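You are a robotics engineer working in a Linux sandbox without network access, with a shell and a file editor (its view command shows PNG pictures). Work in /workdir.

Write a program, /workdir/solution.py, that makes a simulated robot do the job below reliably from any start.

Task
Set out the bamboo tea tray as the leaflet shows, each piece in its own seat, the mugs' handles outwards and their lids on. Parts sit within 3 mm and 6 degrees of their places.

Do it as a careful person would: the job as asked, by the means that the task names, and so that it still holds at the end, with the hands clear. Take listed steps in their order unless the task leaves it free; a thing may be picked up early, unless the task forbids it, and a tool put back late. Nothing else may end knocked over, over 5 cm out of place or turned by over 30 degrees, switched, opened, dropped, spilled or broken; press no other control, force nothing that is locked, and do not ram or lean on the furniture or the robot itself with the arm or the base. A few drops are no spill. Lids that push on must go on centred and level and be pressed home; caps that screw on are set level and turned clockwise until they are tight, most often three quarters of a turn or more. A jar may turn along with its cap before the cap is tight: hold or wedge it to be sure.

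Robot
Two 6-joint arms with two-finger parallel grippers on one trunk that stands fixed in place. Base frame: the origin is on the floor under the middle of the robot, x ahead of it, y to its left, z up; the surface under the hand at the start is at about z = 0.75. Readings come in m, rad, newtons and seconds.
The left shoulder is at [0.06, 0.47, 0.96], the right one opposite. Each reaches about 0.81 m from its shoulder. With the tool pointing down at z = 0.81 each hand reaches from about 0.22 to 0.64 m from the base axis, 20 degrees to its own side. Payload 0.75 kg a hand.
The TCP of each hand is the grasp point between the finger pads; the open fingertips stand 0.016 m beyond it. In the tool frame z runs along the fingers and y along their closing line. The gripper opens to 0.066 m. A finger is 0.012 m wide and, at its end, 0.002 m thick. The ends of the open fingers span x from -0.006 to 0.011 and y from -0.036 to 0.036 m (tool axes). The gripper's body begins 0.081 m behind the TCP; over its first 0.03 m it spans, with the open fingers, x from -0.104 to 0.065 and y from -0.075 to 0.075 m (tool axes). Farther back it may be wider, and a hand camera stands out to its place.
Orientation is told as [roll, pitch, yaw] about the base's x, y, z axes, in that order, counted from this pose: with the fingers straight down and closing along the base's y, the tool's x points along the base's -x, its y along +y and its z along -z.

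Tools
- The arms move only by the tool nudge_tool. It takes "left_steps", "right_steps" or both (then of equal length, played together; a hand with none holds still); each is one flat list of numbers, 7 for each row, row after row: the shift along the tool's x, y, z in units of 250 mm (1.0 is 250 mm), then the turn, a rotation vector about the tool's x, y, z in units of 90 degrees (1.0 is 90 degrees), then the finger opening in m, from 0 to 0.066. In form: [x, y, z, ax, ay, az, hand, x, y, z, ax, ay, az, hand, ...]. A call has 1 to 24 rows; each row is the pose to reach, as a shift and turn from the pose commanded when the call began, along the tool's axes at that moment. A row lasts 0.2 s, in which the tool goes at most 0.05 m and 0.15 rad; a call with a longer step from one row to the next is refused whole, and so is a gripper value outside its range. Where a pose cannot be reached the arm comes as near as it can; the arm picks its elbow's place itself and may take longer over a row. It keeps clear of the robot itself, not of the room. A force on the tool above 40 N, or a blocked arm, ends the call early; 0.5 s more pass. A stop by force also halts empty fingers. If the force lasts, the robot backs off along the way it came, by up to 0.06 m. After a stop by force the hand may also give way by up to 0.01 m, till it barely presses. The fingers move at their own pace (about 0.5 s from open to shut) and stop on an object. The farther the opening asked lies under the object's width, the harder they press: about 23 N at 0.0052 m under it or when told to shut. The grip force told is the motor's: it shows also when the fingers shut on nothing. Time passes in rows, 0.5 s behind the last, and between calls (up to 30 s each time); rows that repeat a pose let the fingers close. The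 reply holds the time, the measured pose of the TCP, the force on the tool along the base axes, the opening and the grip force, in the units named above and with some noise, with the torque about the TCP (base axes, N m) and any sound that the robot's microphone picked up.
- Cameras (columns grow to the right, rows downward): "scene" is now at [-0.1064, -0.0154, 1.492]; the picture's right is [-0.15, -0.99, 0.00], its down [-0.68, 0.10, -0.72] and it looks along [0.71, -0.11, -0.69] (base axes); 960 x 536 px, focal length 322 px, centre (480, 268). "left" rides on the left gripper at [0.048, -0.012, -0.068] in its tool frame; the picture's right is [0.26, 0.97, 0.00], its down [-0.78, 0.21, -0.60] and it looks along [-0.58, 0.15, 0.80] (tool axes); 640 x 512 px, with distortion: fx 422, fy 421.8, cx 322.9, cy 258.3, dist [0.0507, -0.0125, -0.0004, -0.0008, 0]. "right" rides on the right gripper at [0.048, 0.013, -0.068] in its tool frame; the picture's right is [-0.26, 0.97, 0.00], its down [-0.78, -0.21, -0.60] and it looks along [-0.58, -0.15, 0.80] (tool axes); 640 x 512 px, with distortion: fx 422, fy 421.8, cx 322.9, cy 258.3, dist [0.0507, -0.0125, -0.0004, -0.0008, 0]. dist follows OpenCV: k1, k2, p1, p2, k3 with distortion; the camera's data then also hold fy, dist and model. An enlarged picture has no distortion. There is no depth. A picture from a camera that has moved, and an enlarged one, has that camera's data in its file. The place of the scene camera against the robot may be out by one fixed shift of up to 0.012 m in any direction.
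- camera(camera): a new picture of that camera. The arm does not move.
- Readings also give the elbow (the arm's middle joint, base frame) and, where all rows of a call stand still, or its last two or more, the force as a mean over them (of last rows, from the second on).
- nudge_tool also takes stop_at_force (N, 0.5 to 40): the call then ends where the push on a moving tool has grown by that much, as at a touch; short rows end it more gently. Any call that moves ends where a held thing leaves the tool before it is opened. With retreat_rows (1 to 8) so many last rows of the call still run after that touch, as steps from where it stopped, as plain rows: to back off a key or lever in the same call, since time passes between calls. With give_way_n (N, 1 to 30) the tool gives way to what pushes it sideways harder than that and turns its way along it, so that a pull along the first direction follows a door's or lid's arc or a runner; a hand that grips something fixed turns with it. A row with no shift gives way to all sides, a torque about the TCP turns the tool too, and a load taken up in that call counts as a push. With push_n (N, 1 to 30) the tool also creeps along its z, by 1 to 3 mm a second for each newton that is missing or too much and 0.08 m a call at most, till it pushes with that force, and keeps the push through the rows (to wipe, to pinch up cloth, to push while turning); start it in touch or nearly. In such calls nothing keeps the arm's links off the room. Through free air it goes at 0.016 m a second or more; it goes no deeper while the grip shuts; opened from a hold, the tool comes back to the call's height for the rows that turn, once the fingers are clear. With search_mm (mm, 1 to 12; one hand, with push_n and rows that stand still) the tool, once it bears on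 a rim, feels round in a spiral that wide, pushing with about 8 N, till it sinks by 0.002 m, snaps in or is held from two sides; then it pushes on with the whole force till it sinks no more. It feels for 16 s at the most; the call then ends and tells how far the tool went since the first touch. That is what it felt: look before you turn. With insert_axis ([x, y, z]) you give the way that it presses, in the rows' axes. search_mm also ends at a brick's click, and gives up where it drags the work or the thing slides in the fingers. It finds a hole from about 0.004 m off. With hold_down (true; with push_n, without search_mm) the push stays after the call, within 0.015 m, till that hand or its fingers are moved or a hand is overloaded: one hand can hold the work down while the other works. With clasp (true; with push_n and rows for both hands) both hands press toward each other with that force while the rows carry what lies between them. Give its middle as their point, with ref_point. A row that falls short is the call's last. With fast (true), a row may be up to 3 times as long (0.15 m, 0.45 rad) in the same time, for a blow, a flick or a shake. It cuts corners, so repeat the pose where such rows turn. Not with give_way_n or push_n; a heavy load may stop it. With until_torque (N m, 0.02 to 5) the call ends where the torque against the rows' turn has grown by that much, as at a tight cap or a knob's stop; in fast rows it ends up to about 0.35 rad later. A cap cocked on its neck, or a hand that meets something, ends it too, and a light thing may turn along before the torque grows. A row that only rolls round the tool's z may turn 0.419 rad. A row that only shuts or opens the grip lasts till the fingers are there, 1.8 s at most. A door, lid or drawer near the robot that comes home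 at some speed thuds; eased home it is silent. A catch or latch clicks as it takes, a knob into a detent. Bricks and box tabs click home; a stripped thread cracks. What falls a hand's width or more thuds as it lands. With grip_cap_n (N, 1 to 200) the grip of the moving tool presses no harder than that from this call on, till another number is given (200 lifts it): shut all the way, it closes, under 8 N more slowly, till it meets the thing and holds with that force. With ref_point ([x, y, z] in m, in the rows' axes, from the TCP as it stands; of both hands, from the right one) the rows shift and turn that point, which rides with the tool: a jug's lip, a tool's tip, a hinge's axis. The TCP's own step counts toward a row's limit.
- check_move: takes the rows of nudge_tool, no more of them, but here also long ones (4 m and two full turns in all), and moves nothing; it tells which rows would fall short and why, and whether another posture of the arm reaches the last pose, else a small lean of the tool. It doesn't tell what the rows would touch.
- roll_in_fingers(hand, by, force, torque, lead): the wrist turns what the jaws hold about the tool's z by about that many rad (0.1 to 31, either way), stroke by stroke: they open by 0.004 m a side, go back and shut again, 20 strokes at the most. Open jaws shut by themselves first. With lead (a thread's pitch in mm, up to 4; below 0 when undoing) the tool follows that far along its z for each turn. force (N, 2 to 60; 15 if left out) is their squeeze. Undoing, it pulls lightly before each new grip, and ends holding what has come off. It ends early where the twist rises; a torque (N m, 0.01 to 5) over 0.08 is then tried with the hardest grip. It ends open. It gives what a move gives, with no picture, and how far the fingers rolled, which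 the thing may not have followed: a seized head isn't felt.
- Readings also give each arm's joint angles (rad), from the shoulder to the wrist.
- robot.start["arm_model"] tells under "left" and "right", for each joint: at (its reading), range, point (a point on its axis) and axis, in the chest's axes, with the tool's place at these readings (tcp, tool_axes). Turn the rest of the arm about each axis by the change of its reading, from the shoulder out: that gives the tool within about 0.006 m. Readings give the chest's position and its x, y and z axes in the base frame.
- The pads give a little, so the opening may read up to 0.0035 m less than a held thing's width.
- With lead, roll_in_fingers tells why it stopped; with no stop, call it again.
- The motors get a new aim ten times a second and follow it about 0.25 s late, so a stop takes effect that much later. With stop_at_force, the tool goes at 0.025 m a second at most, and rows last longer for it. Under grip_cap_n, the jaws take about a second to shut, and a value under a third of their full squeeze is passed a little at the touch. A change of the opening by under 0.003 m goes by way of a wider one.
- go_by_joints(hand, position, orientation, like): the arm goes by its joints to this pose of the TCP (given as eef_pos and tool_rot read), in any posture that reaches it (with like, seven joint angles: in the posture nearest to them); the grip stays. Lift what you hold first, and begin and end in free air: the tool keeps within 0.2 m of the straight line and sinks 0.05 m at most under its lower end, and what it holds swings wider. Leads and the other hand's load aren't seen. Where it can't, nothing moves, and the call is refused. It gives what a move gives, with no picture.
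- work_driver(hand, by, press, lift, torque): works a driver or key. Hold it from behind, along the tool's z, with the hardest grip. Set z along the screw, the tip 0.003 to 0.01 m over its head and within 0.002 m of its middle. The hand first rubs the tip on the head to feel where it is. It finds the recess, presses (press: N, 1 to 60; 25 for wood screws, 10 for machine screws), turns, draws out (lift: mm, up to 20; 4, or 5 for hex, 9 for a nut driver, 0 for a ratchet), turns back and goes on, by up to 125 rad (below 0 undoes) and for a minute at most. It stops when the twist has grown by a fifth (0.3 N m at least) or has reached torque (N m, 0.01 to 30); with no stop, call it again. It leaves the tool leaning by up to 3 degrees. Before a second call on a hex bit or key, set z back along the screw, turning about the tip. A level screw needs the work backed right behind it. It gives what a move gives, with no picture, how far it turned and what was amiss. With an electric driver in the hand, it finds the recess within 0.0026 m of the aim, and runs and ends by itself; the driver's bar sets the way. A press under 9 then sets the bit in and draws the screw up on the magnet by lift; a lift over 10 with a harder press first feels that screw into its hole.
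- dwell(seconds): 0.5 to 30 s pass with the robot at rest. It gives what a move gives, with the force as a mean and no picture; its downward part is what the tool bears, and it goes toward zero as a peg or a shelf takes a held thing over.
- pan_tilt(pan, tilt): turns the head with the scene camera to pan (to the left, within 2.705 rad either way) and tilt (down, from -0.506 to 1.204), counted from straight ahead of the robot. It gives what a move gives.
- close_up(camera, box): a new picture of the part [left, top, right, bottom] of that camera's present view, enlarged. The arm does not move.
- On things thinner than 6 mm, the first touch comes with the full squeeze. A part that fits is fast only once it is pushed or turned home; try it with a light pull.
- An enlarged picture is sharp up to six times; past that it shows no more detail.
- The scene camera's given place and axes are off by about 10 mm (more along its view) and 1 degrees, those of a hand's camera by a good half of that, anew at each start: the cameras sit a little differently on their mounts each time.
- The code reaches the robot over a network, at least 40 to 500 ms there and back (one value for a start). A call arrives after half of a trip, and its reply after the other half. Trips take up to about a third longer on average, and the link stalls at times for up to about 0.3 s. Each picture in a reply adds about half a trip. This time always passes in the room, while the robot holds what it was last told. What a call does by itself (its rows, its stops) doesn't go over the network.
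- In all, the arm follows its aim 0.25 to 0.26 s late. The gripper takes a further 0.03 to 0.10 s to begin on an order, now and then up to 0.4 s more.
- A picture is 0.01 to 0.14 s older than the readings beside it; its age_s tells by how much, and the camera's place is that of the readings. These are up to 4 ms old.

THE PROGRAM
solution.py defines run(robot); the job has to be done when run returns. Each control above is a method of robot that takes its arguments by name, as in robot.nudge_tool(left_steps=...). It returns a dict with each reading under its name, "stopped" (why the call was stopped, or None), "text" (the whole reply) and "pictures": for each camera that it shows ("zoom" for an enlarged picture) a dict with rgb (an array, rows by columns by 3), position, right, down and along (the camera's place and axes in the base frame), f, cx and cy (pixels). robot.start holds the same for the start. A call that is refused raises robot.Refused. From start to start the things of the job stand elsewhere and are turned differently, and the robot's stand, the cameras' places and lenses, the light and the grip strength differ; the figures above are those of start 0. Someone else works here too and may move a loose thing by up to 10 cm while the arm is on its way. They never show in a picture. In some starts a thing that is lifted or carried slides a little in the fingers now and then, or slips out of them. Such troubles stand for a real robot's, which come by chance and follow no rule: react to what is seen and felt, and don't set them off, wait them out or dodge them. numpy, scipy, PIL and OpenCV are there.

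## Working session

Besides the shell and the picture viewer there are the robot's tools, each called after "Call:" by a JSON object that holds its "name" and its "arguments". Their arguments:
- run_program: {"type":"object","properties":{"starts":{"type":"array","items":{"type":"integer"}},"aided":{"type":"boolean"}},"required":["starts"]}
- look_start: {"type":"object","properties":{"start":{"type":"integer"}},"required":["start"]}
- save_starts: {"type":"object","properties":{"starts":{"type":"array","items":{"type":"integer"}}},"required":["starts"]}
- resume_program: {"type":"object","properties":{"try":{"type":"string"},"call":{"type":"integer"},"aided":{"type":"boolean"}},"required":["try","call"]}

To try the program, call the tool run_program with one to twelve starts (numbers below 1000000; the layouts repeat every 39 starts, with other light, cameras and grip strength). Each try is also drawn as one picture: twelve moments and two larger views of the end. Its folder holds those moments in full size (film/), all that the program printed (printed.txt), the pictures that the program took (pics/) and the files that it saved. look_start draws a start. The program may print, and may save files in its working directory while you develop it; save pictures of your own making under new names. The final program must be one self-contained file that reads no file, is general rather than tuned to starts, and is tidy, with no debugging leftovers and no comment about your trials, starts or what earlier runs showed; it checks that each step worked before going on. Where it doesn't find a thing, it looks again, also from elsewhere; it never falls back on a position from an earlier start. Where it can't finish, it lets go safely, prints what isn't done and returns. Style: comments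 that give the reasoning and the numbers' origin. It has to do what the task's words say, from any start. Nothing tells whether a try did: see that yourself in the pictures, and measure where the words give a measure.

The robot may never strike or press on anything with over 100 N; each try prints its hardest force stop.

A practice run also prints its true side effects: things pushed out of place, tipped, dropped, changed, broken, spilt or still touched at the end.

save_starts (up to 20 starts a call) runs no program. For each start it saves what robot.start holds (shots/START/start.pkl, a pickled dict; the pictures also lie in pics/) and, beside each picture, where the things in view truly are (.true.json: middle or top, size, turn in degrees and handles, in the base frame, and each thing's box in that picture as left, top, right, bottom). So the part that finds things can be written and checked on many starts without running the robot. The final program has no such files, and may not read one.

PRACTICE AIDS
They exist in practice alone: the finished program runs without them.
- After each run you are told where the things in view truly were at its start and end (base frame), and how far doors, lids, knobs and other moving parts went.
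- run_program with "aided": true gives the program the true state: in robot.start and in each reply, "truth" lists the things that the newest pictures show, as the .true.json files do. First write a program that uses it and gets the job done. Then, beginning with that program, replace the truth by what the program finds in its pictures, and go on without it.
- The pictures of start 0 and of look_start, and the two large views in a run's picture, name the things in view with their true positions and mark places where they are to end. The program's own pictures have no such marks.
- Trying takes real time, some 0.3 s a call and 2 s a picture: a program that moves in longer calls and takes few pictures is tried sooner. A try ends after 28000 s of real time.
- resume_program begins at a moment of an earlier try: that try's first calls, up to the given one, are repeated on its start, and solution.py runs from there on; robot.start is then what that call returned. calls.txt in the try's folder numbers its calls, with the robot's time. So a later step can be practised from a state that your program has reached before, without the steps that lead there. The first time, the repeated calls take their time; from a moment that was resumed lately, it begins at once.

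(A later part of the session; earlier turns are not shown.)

```bash
cd /workdir && cat src/j_grips.py src/k_route.py
```

```text
# --------------------------------------------------------------------------
# Grips, and the room that a hand needs.
# --------------------------------------------------------------------------

def grip_sites(name):
    """Where a piece can be held: point, closing axis, width, depth (all mm) and a cost.

    The depth is how far the fingertips go beyond the point.  Sites cost more the farther
    they lie from the middle of the weight, or the less they leave to hold on to.
    """
    if "stick" in name:
        return [((0, 0, z), X, 12, 3.5, cost)
                for z, cost in ((73, 0), (62, 0.1), (52, 0.4), (42, 0.6), (30, 1))]
    if "carton" in name:
        return ([((0, y, z), X, 27, 5, abs(y) / 40 + cost)
                 for y in (0, 11, -11) for z, cost in ((50, 0), (57, 0.3), (32, 0.3))]
                + [((0, 0, z), Y, 43, 5, cost) for z, cost in ((50, 0.1), (57, 0.4), (32, 0.3))])
    if name == "mug":  # too wide for the jaws: pinched by its wall, clear of the handle; see on_wall
        return [((0, 0, z), turn(angle * DEG * Z) @ X, 4, 3, cost)
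                for angle in range(40, 321, 20) for z, cost in ((73, 0), (77.5, 0.8))]
    return {
        "divider": [((x, 0, z), Y, 3.5, 5, abs(x) / 30 + (45 - z) / 40)
                    for x in (0, 8, -8) for z in (45, 34, 22)]
                   + [((0, y, 26), X, 34, 3, 2) for y in (1.5, -1.5)],
        "organiser": [((0, y, 28), X, 42, 5, abs(y) / 50) for y in (0, 25, -25, 50, -50)]
                     + [((x, 0, 31), X, 6, 5, 0.8) for x in (18, -18)]
                     + [((0, y, 32), Y, 4, 5, 1.5) for y in (75, -75)],
        "milk": [((0, 0, 25.5), X, 39, 7, 0), ((0, 0, 9), X, 31, 3, 1.5)],
        "spoon": [((0, 0, 9), Y, 5.7, 4, 0), ((13, 0, 8.5), Y, 5.3, 3, 0.3),
                  ((-16, 0, 7), Y, 7, 3, 0.5)],
        "infuser": [((0, 0, 60), X, 56, 3.5, 0), ((0, 0, 61), X, 56, 2, 0.5),
                    ((0, 0, 28), X, 52, 4, 1.5)],
        "lid": [((0, 0, 19), X, 16, 4, 0), ((0, 0, 21), X, 16, 3, 0.2), ((0, 0, 8), X, 60, 3, 2)],
    }[name]


FINGER_GAP = 5 * MM  # on each side of a piece; several times the error of a looked-at grip
BODY_POINTS = {side: HANDS[side].surface_points(11 * MM) for side in SIDES}


@functools.cache
def finger_points(opening):
    """Points on both fingers at an opening: dense on the slim ends, sparse on the roots."""
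    sections = np.array(FINGER)
    points = []
    for z in (17.2, 14, 10, 5, 0, -6, -12, -20, -28, -37, -47):
        a, b, inner, outer = (np.interp(z, sections[:, 0], column) for column in sections.T[1:])
        points += [(x, y, z) for x in np.linspace(a, b, 3 if z > -10 else 5) for y in (inner, outer)]
    points += list(itertools.product(*(np.linspace(low, high, count) for low, high, count
                                       in zip(*FINGER_ROOT, (5, 2, 2)))))
    points = np.array(points) * MM + opening / 2 * Y
    return np.vstack([points, points * [1, -1, 1]])


def hand_points(side, opening):
    return np.vstack([finger_points(opening), BODY_POINTS[side]])


def hand_solids(side, opening):
    """Boxes around a hand; the tapering fingers are taken in short lengths."""
    sections, half = np.array(FINGER), opening / 2 / MM
    blocks = [FINGER_ROOT]
    for low, high in itertools.pairwise((-47, -30, -15, -5, 4, 11, 17.2)):
        a, b, _, outer = (np.interp(low, sections[:, 0], column) for column in sections.T[1:])
        blocks.append(((a, 0, low), (b, outer, high)))
    corners = [(np.array(pair) + half * Y) * [1, sign, 1] for pair in blocks for sign in (1, -1)]
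    corners += HAND_BLOCKS + [np.array(CAMERA_BLOCK) * [1, 1 if side == "right" else -1, 1]]
    return [box(np.min(pair, axis=0), np.max(pair, axis=0)) for pair in corners]


def spread_over(poses, points):
    """Points carried by each of many poses."""
    return points @ np.swapaxes(poses[..., :3, :3], -1, -2) + poses[..., None, :3, 3]


class Grips:
    """Tool poses in a piece's frame, with the width between the pads and a cost for each."""

    def __init__(self, poses, widths, costs):
        self.poses, self.widths, self.costs = np.array(poses), np.array(widths), np.array(costs)
        self.openings = np.minimum(self.widths + 2 * FINGER_GAP, WIDE_OPEN).round(4)

    def only(self, chosen):
        return Grips(self.poses[chosen], self.widths[chosen], self.costs[chosen])


def on_wall(pose, outward):
    """Moves a grip from the mug's axis to its wall: the pose, and what the wall's curve adds to its width.

    Leaning fingers span a chord of the rim, which is centred here.  The shares of the chord's
    bulge are from fitting the fingers' shape to the wall.
    """
    points, sideways = apply(pose, finger_points(0.0)), np.cross(Z, outward)
    chord = points[points[:, 2] < 85 * MM] @ sideways
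    bulge = np.ptp(chord) ** 2 / (8 * 30 * MM)
    shift = (31.6 * MM - 0.45 * bulge) * outward - 0.4 * (chord.max() + chord.min()) * sideways
    return shifted(pose, shift), 0.6 * bulge


@functools.cache
def grips_of(kind):
    """Every site with every lean about its closing axis, as far as the piece leaves room."""
    found = []
    for point, axis, width, depth, cost in grip_sites(kind.name):
        # For a piece that is alike when turned half round, half the leans say all.
        for lean, sign in itertools.product(range(-170 if kind.spins == 1 else 0, 181, 10), (1, -1)):
            along = turn(lean * DEG * axis) @ -Z
            rot = np.column_stack([np.cross(sign * axis, along), sign * axis, along])
            pose = pose_of(rot, (point - rot @ [PAD[0] / MM, 0, FINGER[-1][0] - depth]) * MM)
            pose, extra = on_wall(pose, axis) if kind.name == "mug" else (pose, 0.0)
            held = round(width * MM + extra, 3 if extra else 4)
            if (extra < 4 * MM
                    and distances(kind.solids, apply(pose, finger_points(held))).min() > -1 * MM
                    and distances(kind.solids, apply(pose, BODY_POINTS["left"])).min() > 5 * MM):
                found.append((pose, held, cost + 0.3 * (extra / MM) ** 2))
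    return Grips(*zip(*found))


def effort(side, tools, rise=0.0):
    """The cost of tool poses to an arm; infinite unless it reaches them, also lifted by rise."""
    joints, spare = joints_for(side, tools)
    if rise:
        wrist = tools[..., :3, 3] - WRIST_TO_TCP * tools[..., :3, 2] + rise * Z - SHOULDER[side]
        spare = np.minimum(spare, ARM_SPAN - np.linalg.norm(wrist, axis=-1))
    # The limits leave room for the joints' offsets.  With the elbow or the wrist nearly
    # straight, the arm follows small steps badly.
    within = np.all((joints > [-1.9, -1.2, 0.3, -1.9, 0.3, -2.85])
                    & (joints < [1.9, 1.185, 2.8, 1.9, 1.85, 2.85]), axis=-1) & (spare > 5 * MM)
    lean = np.arccos(np.clip(-tools[..., 2, 2], -1, 1))
    cost = (0.7 * lean ** 2 + 2.5 * np.maximum(1 - spare / (45 * MM), 0) ** 2
            + np.maximum((joints[..., 1] - 1.12) / 0.065, 0) ** 2
            + np.maximum(1.5 - joints[..., 4] / 0.45, 0) ** 2
            + 0.02 * joints[..., 5] ** 2 + 0.05 * joints[..., 3] ** 2
            + 0.4 * np.maximum(-tools[..., 2, 0], 0))  # from below, the camera sees less
    return np.where(within & (lean < 85 * DEG), cost, np.inf)


class Terrain:
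    """The heights of all that stands on the counter.  What is free here is free from above."""

    CELL = 2 * MM
    CORNER, SHAPE = np.array([-0.1, -0.9]), (540, 900)
    MARGINS = (0, 1, 2, 4, 9)  # in cells

    def __init__(self, scene, without=()):
        self.heights = np.full(self.SHAPE, TABLE_Z, np.float32)
        faces = []
        for thing in scene.things():
            if thing not in without:
                corners = apply(thing.pose, thing.mesh.points)[thing.mesh.triangles]
                faces.append(corners[thing.mesh.normals @ thing.pose[2, :3] > 0.02])
        faces = np.vstack(faces)
        tops = faces[:, :, 2].max(axis=1)
        outlines = np.round(16 * (faces[:, :, :2] - self.CORNER) / self.CELL).astype(np.int32)
        for face in np.argsort(tops):
            cv2.fillConvexPoly(self.heights, outlines[face, :, ::-1].copy(), tops[face], cv2.LINE_8, 4)
        # The narrow margins bar a grip, the wide ones only cost; so they get what is merely suspected.
        self.levels = np.stack([
            cv2.dilate(np.maximum(self.heights, scene.clutter if margin < 4 else scene.suspected),
                       cv2.getStructuringElement(cv2.MORPH_ELLIPSE, (2 * margin + 1,) * 2)).ravel()
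            for margin in self.MARGINS], axis=1)

    @classmethod
    def cells(cls, points):
        index = ((points[..., :2] - cls.CORNER) / cls.CELL + 0.5).astype(int)
        return (index[..., 0].clip(0, cls.SHAPE[0] - 1) * cls.SHAPE[1]
                + index[..., 1].clip(0, cls.SHAPE[1] - 1))

    def headroom(self, poses, points):
        """How high some points are over the terrain widened by 0, 2, 4, 8 and 18 mm (n x 5)."""
        out = [np.zeros((0, self.levels.shape[1]))]
        for first in range(0, len(poses), 200):
            world = spread_over(poses[first:first + 200], points).astype(np.float32)
            out.append((world[..., 2:] - self.levels[self.cells(world)]).min(axis=1))
        return np.vstack(out)

    def crowding(self, side, tools, opening):
        """The cost of a hand's nearness to things; infinite where it would touch."""
        cost = np.full(len(tools), np.inf)
        fingers = self.headroom(tools, finger_points(opening))
        free = (fingers[:, 0] > -0.7 * MM) & (fingers[:, 1] > -2 * MM)  # tips may graze the floor
        body = self.headroom(tools[free], BODY_POINTS[side])
        near = ((fingers[free, 2:4] < -1 * MM) @ [0.8, 0.3] + 0.3 * (fingers[free, 0] < 1 * MM)
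                + (body[:, 3:] < [8 * MM, 15 * MM]) @ [0.7, 0.2])
        cost[free] = np.where(body[:, 2] > 4 * MM, near, np.inf)
        return cost


# --------------------------------------------------------------------------
# Routes.  A piece goes to its seat in one grip where one arm reaches both ends
# with it; else it is set down on the way, or passed from hand to hand.
# --------------------------------------------------------------------------

def other_side(side):
    return SIDES[1 - SIDES.index(side)]


class Seat:
    """A piece's place, given in the frame of what carries it.

    depth: how far above its place a piece first meets the seat's rim.
    slack: how far it may be off sideways and still go in.
    drops: heights over its place at which it may be let go, once the seat guides it.
    """

    def __init__(self, name, base, place, depth, slack, drops=(0,)):
        self.kind, self.base, self.place = KINDS[name], base, np.array(place) * MM
        self.depth, self.slack, self.drops = depth * MM, slack * MM, np.array(drops) * MM
        self.rot = turn(np.sign(place[1]) * np.pi / 2 * Z) if name == "mug" else np.eye(3)
        self.piece = None

    def carrier(self):
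        return self.base.piece if isinstance(self.base, Seat) else self.base

    def pose(self):
        base = self.carrier().pose
        if isinstance(self.base, Seat):
            base = self.base.kind.aligned(base, self.base.pose())
        return base @ pose_of(self.rot, self.place)

    def holds(self, piece):
        """Whether a piece is in this seat.

        A piece that is down in its seat cannot be over 2 mm off sideways, so the tests that count
        are those of height and angle.  They are well within the task's 3 mm and 6 degrees, except
        for slim pieces, which lean by up to 4 degrees in their holes.  A piece that has passed
        is not taken out again for what may be the error of a distant look.
        """
        if not (piece.known and piece.kind is self.kind and self.carrier()):
            return False
        pose = self.pose()
        way = piece.middle - apply(pose, piece.mesh.middle)
        errors = np.array([np.linalg.norm(way[:2]) / (3.5 * MM), abs(way[2]) / (2.4 * MM),
                           self.kind.apart(piece.pose, pose) / ((6.5 if self.kind.is_slim else 4) * DEG)])
        return errors.max() < (1.4 if piece is self.piece else 1)


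class Leg:
    """One carry: the arm, its grip, the piece's pose as planned and as gripped, and where to."""

    def __init__(self, cost, side, grips, origin, tool):
        self.cost, self.side, self.origin = cost, side, origin
        self.grip, self.width, self.opening = grips.poses[0], grips.widths[0], grips.openings[0]
        self.gripped, self.first_opening = tool @ inv(self.grip), self.opening
        self.target, self.drop, self.seated, self.taker = None, 0.0, False, None


class Route:
    RELAY, HANDOVER = 2.5, 3.0  # as much as a cramped and far-stretched grip costs

    def __init__(self, scene, piece, seat, rng):
        self.scene, self.piece, self.seat, self.rng = scene, piece, seat, rng
        self.kind, self.grips = piece.kind, grips_of(piece.kind)
        self.holder = next((arm for arm in scene.arms if arm.held is piece), None)
        if self.holder:  # its present grip comes first, and is the only one to start with
            self.grips = Grips([inv(piece.pose) @ self.holder.pose, *self.grips.poses],
                               [self.holder.width + PAD_GIVE, *self.grips.widths], [0, *self.grips.costs])
        self.terrain = Terrain(scene, [piece])
        self.likes = self.kind.likes()
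        self.drops = np.repeat(seat.drops, len(self.likes))
        self.goals = shifted(np.tile(seat.pose() @ self.likes, (len(seat.drops), 1, 1)),
                             self.drops[:, None] * Z)
        self.spots, self.spot_costs = np.zeros((0, 4, 4)), np.zeros(0)

    def rate(self, side, grips, poses, rise):
        """The cost of each grip (columns) on the piece at each pose (rows)."""
        return self.rate_tools(side, poses[:, None] @ grips.poses, grips.openings, rise)

    def rate_tools(self, side, tools, openings, rise):
        cost = effort(side, tools, rise)
        for opening in np.unique(openings):
            chosen = np.isfinite(cost) & (openings == opening)
            cost[chosen] += self.terrain.crowding(side, tools[chosen], opening)
        return cost

    def picks(self, stage):
        """Tool poses to start with (rows) for each grip (columns), their openings and each arm's costs.

        Closing fingers can also turn a loose piece a little, if they start wider apart.
        """
        grips, pose = self.grips, self.piece.pose
        if self.holder:
            costs = {side: np.full((1, len(grips.costs)), np.inf) for side in SIDES}
            costs[self.holder.side][0, 0] = 0
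            return (pose @ grips.poses)[None], grips.openings[None], costs
        poses = pose @ self.likes
        if self.kind.name == "divider" and pose[2, 2] < 0.7:  # either end may go down
            poses = np.vstack([poses, poses @ self.kind.upended])
        turns = [0 * Z]
        if stage and not self.scene.is_held_fast(self.piece):
            light = self.kind.mass < 0.1
            swivels = light and bool(self.kind.spins or pose[2, 2] < 0.7)
            ways = [7 * X, 7 * Y] + [16 * Z] * swivels + [20 * X, 20 * Y] * (light and stage > 1)
            turns += [sign * way * DEG for way in ways for sign in (1, -1)]
        square = poses[:, None] @ grips.poses @ pose_of(pos=PAD)
        tools = np.tile(square, (len(turns), 1, 1, 1))
        tools[..., :3, :3] = np.vstack([turn(way) @ square[..., :3, :3] for way in turns])
        tools = tools @ pose_of(pos=-PAD)
        angles = np.repeat(np.linalg.norm(turns, axis=1), len(poses))[:, None]
        openings = np.minimum(grips.openings + 8 * MM * (angles > 10 * DEG), WIDE_OPEN).round(4)
        extra = grips.costs + (angles > 0) + angles / (15 * DEG)
        return tools, openings, {side: self.rate_tools(side, tools, openings, 40 * MM) + extra
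                                 for side in SIDES}

    def free_spots(self, count, rests):
        """Random poses in which the piece would lie level, with room around it."""
        terrain, found = self.terrain, []
        for rest in rests:
            rot, tries = upright_turn(rest), 2500
            skin = self.kind.skin @ rot.T
            foot = skin[skin[:, 2] < skin[:, 2].min() + 1.5 * MM]
            poses = np.tile(np.eye(4), (tries, 1, 1))
            poses[:, :3, :3] = about(2, self.rng.uniform(0, 2 * np.pi, tries))
            poses[:, :2, 3] = self.rng.normal([0.36, 0], [0.1, 0.14], (tries, 2))
            poses = poses[self.scene.open_ground.ravel()[terrain.cells(poses[:, :3, 3])]]
            under = terrain.cells(spread_over(poses, foot))
            floor = terrain.levels[under, 0]
            poses[:, 2, 3] = floor.max(axis=1) - skin[:, 2].min()
            room = terrain.headroom(poses, skin)
            good = ((np.ptp(floor, axis=1) < 1 * MM) & (floor[:, 0] < TABLE_Z + 17 * MM)
                    & (room[:, 3] > -1 * MM) & self.scene.open_ground.ravel()[under].all(axis=1))
            cost = 0.3 * (room[:, 4] < -1 * MM) + 1.5 * (rest[2] < 0.9)
            found += list(zip(poses[good] @ pose_of(rot), cost[good]))[:count]
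        return (np.array([pose for pose, _ in found]).reshape(-1, 4, 4),
                np.array([cost for _, cost in found]))

    def to_seat(self, side, grips):
        return (self.rate(side, grips, self.goals, self.seat.depth + 15 * MM)
                + self.drops[:, None] / (25 * MM))

    def lay_relays(self, useful, rests, legs):
        """Picks spots on the way, each with the cost of going on from it in up to so many legs."""
        spots, own = self.free_spots(120 if self.kind.spins else 25, rests)
        self.spots = (spots[:, None] @ self.likes).reshape(-1, 4, 4)
        grips = {side: self.grips.only(useful[side]) for side in SIDES}
        there = {side: self.rate(side, grips[side], self.spots, 40 * MM).reshape(
            len(spots), len(self.likes), len(useful[side])).min(axis=1) for side in SIDES}
        onward = {side: self.to_seat(side, grips[side]).min(axis=0) for side in SIDES}
        for _ in range(legs):
            costs = self.RELAY + own + np.hstack([there[side] + grips[side].costs + onward[side]
                                                  for side in SIDES]).min(axis=1, initial=np.inf)
            onward = {side: np.minimum(onward[side], (there[side] + costs[:, None]).min(
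                axis=0, initial=np.inf)) for side in SIDES}
        kept = np.argsort(costs)[:min(np.isfinite(costs).sum(), 60)]
        self.spots = (spots[kept, None] @ self.likes).reshape(-1, 4, 4)
        self.spot_costs = np.repeat(costs[kept], len(self.likes))

    def onward(self, side, grips):
        """The cost of each way on (rows: goals, then spots) with each grip (columns)."""
        return np.vstack([self.to_seat(side, grips),
                          self.rate(side, grips, self.spots, 40 * MM) + self.spot_costs[:, None]])

    def aim(self, leg, grip):
        """Sets a leg's target for a grip, and returns what is left of the route's cost."""
        costs = self.onward(leg.side, Grips([grip], [leg.width], [0]))[:, 0]
        row = np.argmin(costs)
        if np.isfinite(costs[row]):
            leg.seated = row < len(self.goals)
            leg.drop = self.drops[row] if leg.seated else 0.0
            leg.target = shifted(np.vstack([self.goals, self.spots])[row], -leg.drop * Z)
        return costs[row]

    def offers(self, side):
        """Tool poses in which a hand holds a piece out to the other, with their costs."""
        toward = 1 if side == "right" else -1
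        rots = [turn(toward * bearing * DEG * Z) @ turn(-lean * DEG * Y) @ FINGERS_DOWN
                @ turn(roll * DEG * Z) for bearing in (60, 90) for lean in (20, 40, 60)
                for roll in range(0, 360, 30)]
        # Well over the counter, so that a piece that slips is not lost.
        x = max(0.38, self.scene.home[0] - 0.15)
        tools = np.array([pose_of(rot, np.array([x, 0, z]) - rot @ PAD)
                          for z in (0.88, 0.93) for rot in rots])
        costs = effort(side, tools) + 6 * (tools[:, 2, 3] - 0.88)
        costs[self.terrain.headroom(tools, hand_points(side, 0.03))[:, 4] < 20 * MM] = np.inf
        return tools[np.isfinite(costs)], costs[np.isfinite(costs)]

    def handover(self, side, giving, taking, limit):
        """The cheapest passing of the piece under a limit: its cost, both grips, and the poses."""
        grips, taker, best = self.grips, other_side(side), None
        offers, offer_costs = self.offers(side)
        takes = np.argsort(taking)[:min(np.isfinite(taking).sum(), 80)]
        spun = (self.likes[:, None] @ grips.poses[takes]).reshape(-1, 4, 4)
        takes = np.tile(takes, len(self.likes))
        for give in np.argsort(giving)[:60]:
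            if giving[give] + taking.min() + self.HANDOVER + 0.5 > limit:
                break
            relative = inv(grips.poses[give]) @ spun
            near = np.flatnonzero((relative[:, 2, 2] < np.cos(65 * DEG)) & (np.linalg.norm(
                spread_over(relative, PAD[None])[:, 0] - PAD, axis=1) > 14 * MM))
            pieces = offers @ inv(grips.poses[give])
            lowest = self.terrain.headroom(pieces, self.kind.skin)[:, 4]
            costs = (effort(taker, offers[:, None] @ relative[near]) + taking[takes[near]]
                     + np.where(lowest > 15 * MM, offer_costs, np.inf)[:, None]
                     + giving[give] + self.HANDOVER)
            solids = hand_solids(side, grips.openings[give])
            for column in np.argsort(costs.min(axis=0))[:25]:
                take, points = takes[near[column]], hand_points(taker, grips.openings[takes[near[column]]])
                if costs[:, column].min() >= limit:
                    break
                gap = distances(solids, apply(relative[near[column]], points)).min()
                if gap > 3 * MM:
                    tools = offers @ relative[near[column]]
                    total = costs[:, column] + 0.5 * (gap < 6 * MM) + np.where(
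                        self.terrain.headroom(tools, points)[:, 4] > 20 * MM, 0, np.inf)
                    row = np.argmin(total)
                    if total[row] < limit:
                        limit = total[row]
                        best = limit, give, take, pieces[row], tools[row]
        return best

    def first_leg(self):
        """The first leg of the cheapest route, or None.  Longer routes are tried only at need."""
        grips, best = self.grips, None
        seat = {side: self.to_seat(side, grips).min(axis=0) + grips.costs for side in SIDES}

        def leg_for(cost, side, grip):
            row = np.argmin(picks[side][:, grip])
            leg = Leg(cost, side, grips.only([grip]), self.piece.pose, tools[row, grip])
            leg.first_opening = openings[row, grip]
            return leg

        for stage in range(3):
            tools, openings, picks = self.picks(stage)
            pick = {side: picks[side].min(axis=0) for side in SIDES}
            if stage:
                most = 30 if stage == 1 else 200
                useful = {side: np.unique(np.concatenate(
                    [np.argsort(cost)[:min(np.isfinite(cost).sum(), most)]
                     for cost in (pick[side], seat[side])]
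                    + [self.rng.permutation(len(grips.costs))[:100 * (stage - 1)]])) for side in SIDES}
                if not self.kind.is_slim:
                    self.lay_relays(useful, self.kind.rests[:1 if stage == 1 else 3], stage)
            onward = {side: seat[side] - grips.costs for side in SIDES}
            best = None
            for side in SIDES:
                if stage:
                    onward[side][useful[side]] = self.onward(side, grips.only(useful[side])).min(axis=0)
                total = pick[side] + onward[side]
                grip = np.argmin(total)
                if total[grip] < (best.cost if best else np.inf):
                    best = leg_for(total[grip], side, grip)
                    self.aim(best, best.grip)
            # Thin pieces do not stand by themselves; others are passed only as a last resort.
            for side in SIDES if stage > (not self.kind.is_slim) else ():
                taker = other_side(side)
                passed = self.handover(side, pick[side], onward[taker] + grips.costs,
                                       best.cost if best else 30)
                if passed:
                    cost, give, take, offered, taken = passed
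                    best = leg_for(cost, side, give)
                    best.target, best.taker = offered, Leg(0, taker, grips.only([take]), offered, taken)
                    self.aim(best.taker, best.taker.grip)
            if best and best.cost < (3.5, 12, np.inf)[stage]:
                break
        return best
```

```bash
cd /workdir && cat src/c_things.py src/f_belief.py
```

```text
# --------------------------------------------------------------------------
# The things of the job.  Sizes are in mm and were measured by fitting these
# models to enlarged camera pictures; colours are those of a lit, level face.
# Each frame has its origin in the middle of the foot and z up.
# --------------------------------------------------------------------------

COUNTER = (64, 56, 42)
BAMBOO = (128, 103, 60)
FELT = (74, 100, 114)
WOOD = (98, 54, 33)
CHINA = (170, 166, 155)
STEEL = (115, 113, 108)
FOIL = (46, 83, 137)
RED, YELLOW, GREEN = (135, 46, 40), (169, 130, 36), (53, 106, 58)
BLACK = (22, 22, 21)

TRAY_TOP, BLOCK_TOP, MAT_TOP = 16, 40, 8
STICK_HOLES = [(95, 108), (95, 146), (45, 108), (45, 146)]
MILK_POCKETS = [(90, -128), (32, -128)]
MUG_POCKETS = [(-62, 96), (-62, -96)]
ORGANISER_POCKET = (75, -3)
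SPOON_GROOVES = (24, -24)
DIVIDER_GROOVES = (25, -25)
RACK_HOLES = [(-114.5, y) for y in (75, 25, -25, -75)]
DIVIDER_SLOTS = [(-34.5, 90), (-34.5, 40)]


def dimmed(colour):
    return tuple(0.8 * c for c in colour)


def box(low, high):
    """A solid for the distance checks: (is round, middle, half sizes)."""
    low, high = np.array(low) * MM, np.array(high) * MM
    return False, (low + high) / 2, (high - low) / 2


def ring(inner, outer, low, high, x=0, y=0):
    """An upright tube; its half sizes are half the wall, the wall's radius and half the height."""
    inner = inner or -outer
    return (True, np.array([x, y, (low + high) / 2]) * MM,
            np.array([outer - inner, outer + inner, high - low]) * MM / 2)


class Kind:
    """What the things of one sort share.

    spins: how many turns about its z leave it alike (0 for a round thing).
    rests: the axes of its own that can point up when it lies loose.
    twins: turns that leave it so nearly alike that each has to be tried on a picture.
    inked: lines across its print; only that tells its top from its foot.
    """

    def __init__(self, name, patches, solids, colours, spins=1, rests=(Z,), mass=0.02, twins=(),
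                 inked=None):
        self.name, self.solids, self.colours, self.inked = name, solids, colours, inked
        self.spins, self.rests, self.mass = spins, [unit(np.array(r, float)) for r in rests], mass
        self.mesh = Mesh(patches, valleys=name == "lid")
        self.skin = self.mesh.surface_points(max(5 * MM, self.mesh.radius / 7))
        self.girth = np.median(np.ptp(self.mesh.bounds, axis=0))
        self.is_board = self.girth > 0.2
        self.is_slim = name.endswith(("stick", "divider"))  # it does not stand by itself
        # The share of its edges that a picture usually confirms; things hide part of a board.
        self.usual = 0.65 if self.is_board else 0.85
        self.plain = 0.25 if name == "divider" else 0.5  # edge-on, a divider shows little colour
        self.twins = [pose_of(turn(angle * DEG * Z)) for angle in twins]
        self.upended = turned_about(np.eye(4), self.mesh.middle, np.pi * X)

    def likes(self, count=24):
        """The turns in its own frame that leave it alike."""
        angles = np.linspace(0, 2 * np.pi, self.spins or count, endpoint=False)
        return np.array([pose_of(turn(a * Z)) for a in angles])

    def apart(self, a, b):
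        """The angle between two orientations, leaving out the turns that change nothing."""
        if self.spins == 0:
            return float(np.arccos(np.clip(a[:3, 2] @ b[:3, 2], -1, 1)))
        return min(turn_angle(a[:3, :3] @ like[:3, :3], b) for like in self.likes())

    def aligned(self, pose, like):
        """The same thing in the same place, with its frame turned as nearly like another as can be."""
        relative = pose[:3, :3].T @ like[:3, :3]
        angle = np.arctan2(relative[1, 0] - relative[0, 1], relative[0, 0] + relative[1, 1])
        if self.spins:
            angle = np.round(angle * self.spins / (2 * np.pi)) * 2 * np.pi / self.spins
        return pose @ pose_of(turn(angle * Z))


def tray_kind():
    groove = np.array([(-114, -8.3), (-32, -8.3), (-32, -15.2), (14, -15.2),
                       (14, 15.2), (-32, 15.2), (-32, 8.3), (-114, 8.3)])
    pockets = ([(circle(x, y, 34), 8) for x, y in MUG_POCKETS]
               + [(circle(x, y, 16.4, 28), 6) for x, y in MILK_POCKETS]
               + [(groove + [0, y], 11) for y in SPOON_GROOVES]
               + [(oblong(*ORGANISER_POCKET, 44, 156), 6)])
    patches = slab(oblong(0, 0, 240, 340, 12), 0, TRAY_TOP, BAMBOO, pockets, 19.3)
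    patches += slab(oblong(70, 127, 84, 70, 4), TRAY_TOP, BLOCK_TOP, BAMBOO,
                    [(circle(x, y, 6.8, 20), TRAY_TOP + 1) for x, y in STICK_HOLES], 19.3)
    return Kind("tray", patches, [box((-120, -170, 0), (120, 170, TRAY_TOP)),
                                  box((28, 92, 0), (112, 162, BLOCK_TOP))], [BAMBOO])


def left_mat_kind():
    patches = slab(oblong(0, 0, 340, 234.5, 10), 0, MAT_TOP, FELT, step=500)
    solids = [box((-170, -117, 0), (170, 117, MAT_TOP))]
    for x, length in ((123, 28), (24.5, 20), (-37.5, 28), (-136, 20)):  # rests for the spoons
        patches += slab(oblong(x, 0, length, 23, 1), MAT_TOP, 14, FELT, step=500)
        solids.append(box((x - length / 2, -11.5, 0), (x + length / 2, 11.5, 14)))
    return Kind("left mat", patches, solids, [FELT])


def right_mat_kind():
    patches = slab(oblong(0, 0, 310, 234.5, 10), 0, MAT_TOP, FELT, step=500)
    patches += slab(oblong(-114.5, 0, 30, 180, 5), MAT_TOP, 32, FELT,
                    [(circle(x, y, 6.8, 20), MAT_TOP + 1) for x, y in RACK_HOLES], 19.3)
    solids = [box((-155, -117, 0), (155, 117, MAT_TOP)), box((-130, -90, 0), (-99, 90, 32))]
    for x, y in DIVIDER_SLOTS:
        patches += slab(oblong(x, y, 46, 14.5, 2), MAT_TOP, 22, FELT,
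                        [(oblong(x, y, 35, 5), MAT_TOP + 1)], 9.3)
        solids.append(box((x - 23, y - 7.5, 0), (x + 23, y + 7.5, 22)))
    return Kind("right mat", patches, solids, [FELT])


def stick_kind(name, colour):
    profile = [(4.4, 0), (6, 2.6), (6, 82.4), (4.4, 85)]
    inked = np.array([[(x, y, z) for z in np.linspace(54, 70, 13)] for x, y in circle(0, 0, 6, 16)])
    return Kind(name, turned(profile, colour, 20), [ring(0, 6, 0, 85)], [colour], 0, (Z, X), 0.005,
                inked=inked * MM)


def organiser_kind():
    side = [(15, -73)]
    for y in sorted(DIVIDER_GROOVES):
        side += [(15, y - 2.5), (17.5, y - 2.5), (17.5, y + 2.5), (15, y + 2.5)]
    side = np.array(side + [(15, 73)])
    patches = slab(oblong(0, 0, 42, 154), 0, 40, WOOD, [(np.vstack([side, -side]), 4)], 7.3)
    solids = [box((15, -77, 0), (21, 77, 40)), box((-21, -77, 0), (-15, 77, 40)),
              box((-21, 73, 0), (21, 77, 40)), box((-21, -77, 0), (21, -73, 40)),
              box((-21, -77, 0), (21, 77, 4))]
    return Kind("organiser", patches, solids, [WOOD], 2, (Z, X, -Z), 0.08)


def divider_kind():
    corners = (-17, -1.75, 0), (17, 1.75, 52)
    return Kind("divider", block(*corners, BAMBOO), [box(*corners)], [BAMBOO], 2, (Y,))


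def carton_kind(name, colour):
    corners = (-13.5, -21.5, 0), (13.5, 21.5, 64)
    inked = np.array([[(x, y, z) for y in np.linspace(-12, 12, 17)]
                      for x in (-13.5, 13.5) for z in (45.5, 47, 48.5)])
    return Kind(name, block(*corners, colour), [box(*corners)], [colour], 2, (Z, X, Y), inked=inked * MM)


def milk_kind():
    profile = [(13.8, 0), (14.7, 1), (17.4, 25.2), (19.5, 25.2), (19.5, 26)]
    return Kind("milk", turned(profile, [CHINA, CHINA, FOIL, FOIL], 28),
                [ring(0, 15.5, 0, 13), ring(0, 17, 13, 25), ring(0, 19.5, 24.5, 26)],
                [FOIL, CHINA], 0, (Z, (0.98, 0, 0.19), -Z), 0.015)


def mug_kind():
    bend = np.linspace(0, np.pi / 2, 5)
    handle = ([(31, 21.3)] + [(45.4 + 16.6 * np.sin(a), 41 - 16.6 * np.cos(a)) for a in bend]
              + [(50 + 12 * np.cos(a), 58.3 + 12 * np.sin(a)) for a in bend] + [(32, 70.3)])
    profile = [(28.3, 0), (31.9, 3.6), (34, 85), (30, 85), (28, 5)]
    patches = turned(profile, [CHINA] * 3 + [dimmed(CHINA)]) + tube(handle, 4.9, CHINA)
    solids = [ring(29.7, 33.8, 55, 85), ring(28.5, 33, 0, 55), ring(0, 31, 0, 5),
              box((33, -5, 18), (67, 5, 75))]
    return Kind("mug", patches, solids, [CHINA], 1, (Z, Y, -Z), 0.22, range(20, 360, 20))


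def spoon_kind():
    def rim(scale, z):
        return at_height(circle(0, 0, scale, 28) * [20, 12.9] + [42, 0], z)

    def section(x, half, top):
        return np.array([(x, -half, top - 3), (x, half, top - 3), (x, half, top), (x, -half, top)])

    shine = (150, 148, 140)
    patches = lofted([rim(0.3, 0), rim(0.75, 2.6), rim(1, 6.4)], shine)
    patches += lofted([section(-61.5, 4.1, 3), section(-56, 5, 3.3), section(6.7, 2.6, 11.3),
                       section(23, 2.7, 7.3)], shine)
    solids = [box((22, -12, 1), (62, 12, 6.4)), box((-25, -3.3, 5), (22, 3.3, 11)),
              box((-62, -5, 0), (-25, 5, 7))]
    return Kind("spoon", patches, solids, [CHINA], 1, (Z, -Z))


def infuser_kind():
    profile = [(21.8, 0), (24, 2.3), (28, 52), (33, 52), (33, 54.5), (28, 54.5), (28, 64),
               (24.5, 64), (21, 3)]
    patches = turned(profile, [dimmed(STEEL)] * 3 + [STEEL] * 4 + [dimmed(STEEL)])
    solids = [ring(24.5, 28, 30, 64), ring(22, 26, 0, 30), ring(0, 24, 0, 3), ring(26, 33, 52, 55.5)]
    return Kind("infuser", patches, solids, [CHINA], 0, (Z, (0.985, 0, 0.17), -Z), 0.05)


def lid_kind():
    profile = [(23, 0), (23, 5), (30, 5), (30, 10.1), (28.7, 11.4), (8, 11.4), (8, 26), (6, 28)]
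    patches = turned(profile, [WOOD, WOOD, dimmed(WOOD), WOOD, WOOD, dimmed(WOOD), WOOD])
    solids = [ring(0, 23, 0, 5), ring(0, 30, 5, 11.4), ring(0, 8, 11, 28)]
    return Kind("lid", patches, solids, [WOOD], 0, (Z, (0.6, 0, -0.8)), 0.025)


KINDS = {kind.name: kind for kind in (
    tray_kind(), left_mat_kind(), right_mat_kind(), organiser_kind(), milk_kind(), mug_kind(),
    spoon_kind(), infuser_kind(), lid_kind(), divider_kind(),
    stick_kind("sugar stick", CHINA), stick_kind("coffee stick", WOOD), carton_kind("red carton", RED),
    carton_kind("yellow carton", YELLOW), carton_kind("green carton", GREEN))}


def distances(solids, points):
    """From each point to the nearest of some solids; negative inside."""
    nearest = np.full(len(points), np.inf)
    for is_round, middle, half in solids:
        local = points - middle
        if is_round:
            over = np.column_stack([np.abs(np.hypot(local[:, 0], local[:, 1]) - half[1]) - half[0],
                                    np.abs(local[:, 2]) - half[2]])
        else:
            over = np.abs(local) - half
        outside = np.linalg.norm(np.maximum(over, 0), axis=1)
        nearest = np.minimum(nearest, outside + np.minimum(over.max(axis=1), 0))
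    return nearest


# --------------------------------------------------------------------------
# The hand, in mm along the tool's axes, fitted to its outline in the pictures.
# --------------------------------------------------------------------------

# Sections of a finger: z, its span in x, and its inner and outer face counted
# from half the opening.  The inner face slopes by 6 degrees, so the tips grip.
FINGER = [(-47, -25.4, 24.6, 7.0, 26.6), (-30, -18.8, 17.7, 4.9, 23.1),
          (-10, -11.3, 14.0, 2.7, 14.0), (17.2, -1.2, 8.7, 0.0, 1.6)]
FINGER_ROOT = ((-28, 7.5, -66), (33, 28, -46))
PAD = np.array([3.7, 0, 14]) * MM  # where the tips bear on what they hold
PAD_GIVE = 0.8 * MM  # by so much the opening reads less than a held thing's width
WIDE_OPEN = 66 * MM
HAND_BLOCKS = [((-26, -77, -100), (22, 77, -66)),  # rail
               ((-42, -35, -140), (30, 35, -93)),  # motor
               ((-108, -23, -136), (-40, 23, -92)),  # unused camera housing
               ((-36, -36, -235), (36, 36, -140))]  # wrist
CAMERA_BLOCK = ((22, -2, -92), (68, 28, -64))  # on the right hand; mirrored on the left


def finger_patches():
    return lofted([np.array([(a, inner, z), (b, inner, z), (b, outer, z), (a, outer, z)])
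                   for z, a, b, inner, outer in FINGER], BLACK)


def both_fingers(patches, opening):
    return [patch for sign in (1, -1) for patch in
            moved(patches, np.diag([1, sign, 1]), (0, sign * opening / 2 / MM, 0))]


def hand_patches(side):
    camera = moved(block(*CAMERA_BLOCK, BLACK), np.diag([1, 1 if side == "right" else -1, 1]))
    return [patch for low, high in HAND_BLOCKS for patch in block(low, high, BLACK)] + camera


HANDS = {side: Mesh(hand_patches(side)) for side in SIDES}
LIMB = Mesh(block((-42, -42, -40), (42, 42, 340), BLACK))  # upper arm or forearm, from its joint on


# --------------------------------------------------------------------------
# The estimate.  The hands lie degrees and millimetres from where they are read
# and the seats leave less than a millimetre, so one Kalman filter holds all
# that is uncertain: the arms' errors, the cameras' mounts and every pose.
# Each picture measures the things in it relative to its camera.
# --------------------------------------------------------------------------

def spreads(turns, shifts, about=np.zeros(3)):
    """The covariance of a pose that may turn about a point and shift by so much."""
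    carry = np.eye(6)
    carry[3:, :3] = skew(about)
    sizes = np.concatenate([np.broadcast_to(turns, 3), np.broadcast_to(shifts, 3)])
    return carry * sizes ** 2 @ carry.T


class Belief:
    SIZE = 210  # 2 arms of 24 numbers; 3 cameras, 3 boards and 20 pieces of 6

    def __init__(self):
        self.cov = np.zeros((self.SIZE, self.SIZE))
        self.nodes, self.used = [], 0

    def claim(self, node, count):
        self.nodes.append(node)
        self.used += count
        return slice(self.used - count, self.used)

    def reset(self, columns, cov):
        self.cov[columns] = self.cov[:, columns] = 0
        self.cov[columns, columns] = cov

    @staticmethod
    def link(camera, frame):
        """How a frame moves against a camera, along its own axes, as the estimate changes."""
        return np.linalg.solve(twist_map(frame.pose), frame.sway() - camera.sway())

    def doubt(self, camera, frame):
        link = self.link(camera, frame)
        return link @ self.cov @ link.T

    def absorb(self, camera, frame, fit, floor):
        """Takes in a fit; floor is the error that no number of edge points averages out."""
        seen = inv(camera.pose) @ fit.pose
        temper = np.linalg.inv(np.eye(6) + fit.info @ floor)
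        info, pull = temper @ fit.info, temper @ fit.pull
        total = np.zeros(self.SIZE)
        for attempt in range(4):
            link = self.link(camera, frame)
            miss = six_of(inv(frame.pose) @ camera.pose @ seen) + link @ total
            carried = self.cov @ link.T
            gain = carried @ np.linalg.inv(np.eye(6) + info @ link @ carried)
            step = gain @ (info @ miss + pull) - total
            total += step
            settled = attempt == 3 or np.abs(step).max() < 0.002
            if settled:
                self.cov -= gain @ info @ carried.T
                self.cov = (self.cov + self.cov.T) / 2
            for node in self.nodes:
                node.correct(step[node.columns])
            if settled:
                return


class Frame:
    """An uncertain pose that may ride on another."""

    def __init__(self, belief):
        self.belief, self.columns = belief, belief.claim(self, 6)
        self.parent, self.local = None, np.eye(4)

    @property
    def pose(self):
        return self.local if self.parent is None else self.parent.pose @ self.local

    def put(self, pose, cov, parent=None):
        self.parent = parent
        self.local = pose.copy() if parent is None else inv(parent.pose) @ pose
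        self.belief.reset(self.columns, cov)

    def loosen(self, cov):
        self.belief.cov[self.columns, self.columns] += cov

    def sway(self):
        """The twist of the frame for a change of each number of the estimate."""
        sway = np.zeros((6, Belief.SIZE)) if self.parent is None else self.parent.sway()
        sway[:, self.columns] += twist_map(self.pose)
        return sway

    def correct(self, step):
        """Moves the frame.  Its doubt stays put in space, lest a common shift seem measured."""
        if step.any():
            self.local = self.local @ small_pose(step)
            back, cov = twist_map(inv(small_pose(step))), self.belief.cov
            cov[self.columns] = back @ cov[self.columns]
            cov[:, self.columns] = cov[:, self.columns] @ back.T

    def rides_on(self, other):
        return self.parent is other or isinstance(self.parent, Frame) and self.parent.rides_on(other)


class Thing(Frame):
    """A board or a piece.  It is `known` while pictures confirm its estimated pose."""

    veil = False

    def __init__(self, belief, kind):
        super().__init__(belief)
        self.kind, self.mesh, self.name = kind, kind.mesh, kind.name
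        self.known = False
        self.misses = 0  # pictures in a row that should have shown it and did not

    @property
    def middle(self):
        return apply(self.pose, self.mesh.middle)

    def slack(self, turns, shifts):
        return spreads(turns, shifts, self.mesh.middle)

    def nudge(self, mm):
        """The covariance of a push by about so many mm.

        Held, a thing slides along the pads and swivels about their closing line.  Level, it
        mostly slides over its ground; propped up, it may move in any way.
        """
        size = mm * MM
        angle = size / max(self.mesh.radius, 30 * MM)
        if isinstance(self.parent, Linkage):
            frame, turns, shifts = self.parent.pose @ pose_of(pos=PAD), (0.35, 1, 0.35), (0.7, 0.15, 0.7)
        else:
            level = max(rest @ self.pose[2, :3] for rest in self.kind.rests) > np.cos(6 * DEG)
            rise = 0.02 if self.kind.is_board else 0.2 if level else 1
            frame, turns, shifts = pose_of(pos=self.middle), (rise, rise, 1), (1, 1, rise)
        link = twist_map(inv(self.pose) @ frame)
        return link @ spreads(angle * np.array(turns), size * np.array(shifts)) @ link.T

    def put(self, pose, cov, parent=None):
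        super().put(pose, cov, parent)
        self.known, self.misses = True, 0

    def forget(self):
        self.put(self.pose, self.nudge(3.0))
        self.known = False


class Linkage:
    """Where a hand truly is, given its joints' readings.

    Each joint has an offset and gives under the torque on it, the shoulder is mounted a
    little off, and a rest ("play") changes as the arm moves.  The spreads are those that
    came out of fitting this model to pictures of the tray from many postures.
    """

    OFFSET = np.array([1.2, 0.6, 0.6, 3.0, 1.8, 2.2]) * DEG
    GIVE = np.full(6, 0.005)  # rad per N m
    PLAY = np.array([0.9, 1.0, 1.2, 2.0, 2.0, 2.0]) * 1e-3
    MOUNT = np.repeat([0.003, 1.5 * MM], 3)

    def __init__(self, belief, side, joints):
        self.belief, self.side, self.columns = belief, side, belief.claim(self, 24)
        belief.reset(self.columns,
                     np.diag(np.concatenate([self.OFFSET, self.GIVE, self.PLAY, self.MOUNT]) ** 2))
        self.errors = np.zeros((4, 6))
        self.joints, self.load = joints, 0.0
        self.correct(np.zeros(24))

    def at(self, joints):
        """The true pose at these readings, with the joints' axes, places and torques."""
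        offset, give, play, mount = self.errors
        torques = weight_torques(*chain(self.side, joints), self.load)
        pose, axes, places = chain(self.side, joints + offset + give * torques + play)
        foot = pose_of(pos=SHOULDER[self.side])
        return foot @ small_pose(mount) @ inv(foot) @ pose, axes, places, torques

    def readings_for(self, pose):
        """The readings at which the hand truly has a pose, and the reach to spare."""
        offset, give, play, mount = self.errors
        foot = pose_of(pos=SHOULDER[self.side])
        angles, spare = joints_for(self.side, foot @ inv(small_pose(mount)) @ inv(foot) @ pose)
        joints = angles - offset - play
        return joints - give * weight_torques(*chain(self.side, joints), self.load), spare

    def correct(self, step):
        self.errors += step.reshape(4, 6)
        self.pose, self.axes, self.places, self.torques = self.at(self.joints)

    def sway(self):
        sway = np.zeros((6, Belief.SIZE))
        twists = joint_twists(self.axes, self.places)
        sway[:, self.columns] = np.hstack([twists, twists * self.torques, twists,
                                           twist_map(pose_of(pos=SHOULDER[self.side]))])
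        return sway

    def note(self, joints):
        """Takes a new reading; the play is forgotten the more, the farther the arm went."""
        travel = np.abs(joints - self.joints).max()
        kept = np.exp(-travel / 0.25 - min(travel / 0.1, 0.05))
        play = slice(self.columns.start + 12, self.columns.start + 18)
        cov = self.belief.cov
        cov[play] *= kept
        cov[:, play] *= kept
        cov[play, play] += np.diag((1 - kept ** 2) * self.PLAY ** 2)
        self.errors[2] *= kept
        self.joints = joints
        self.correct(np.zeros(24))
```

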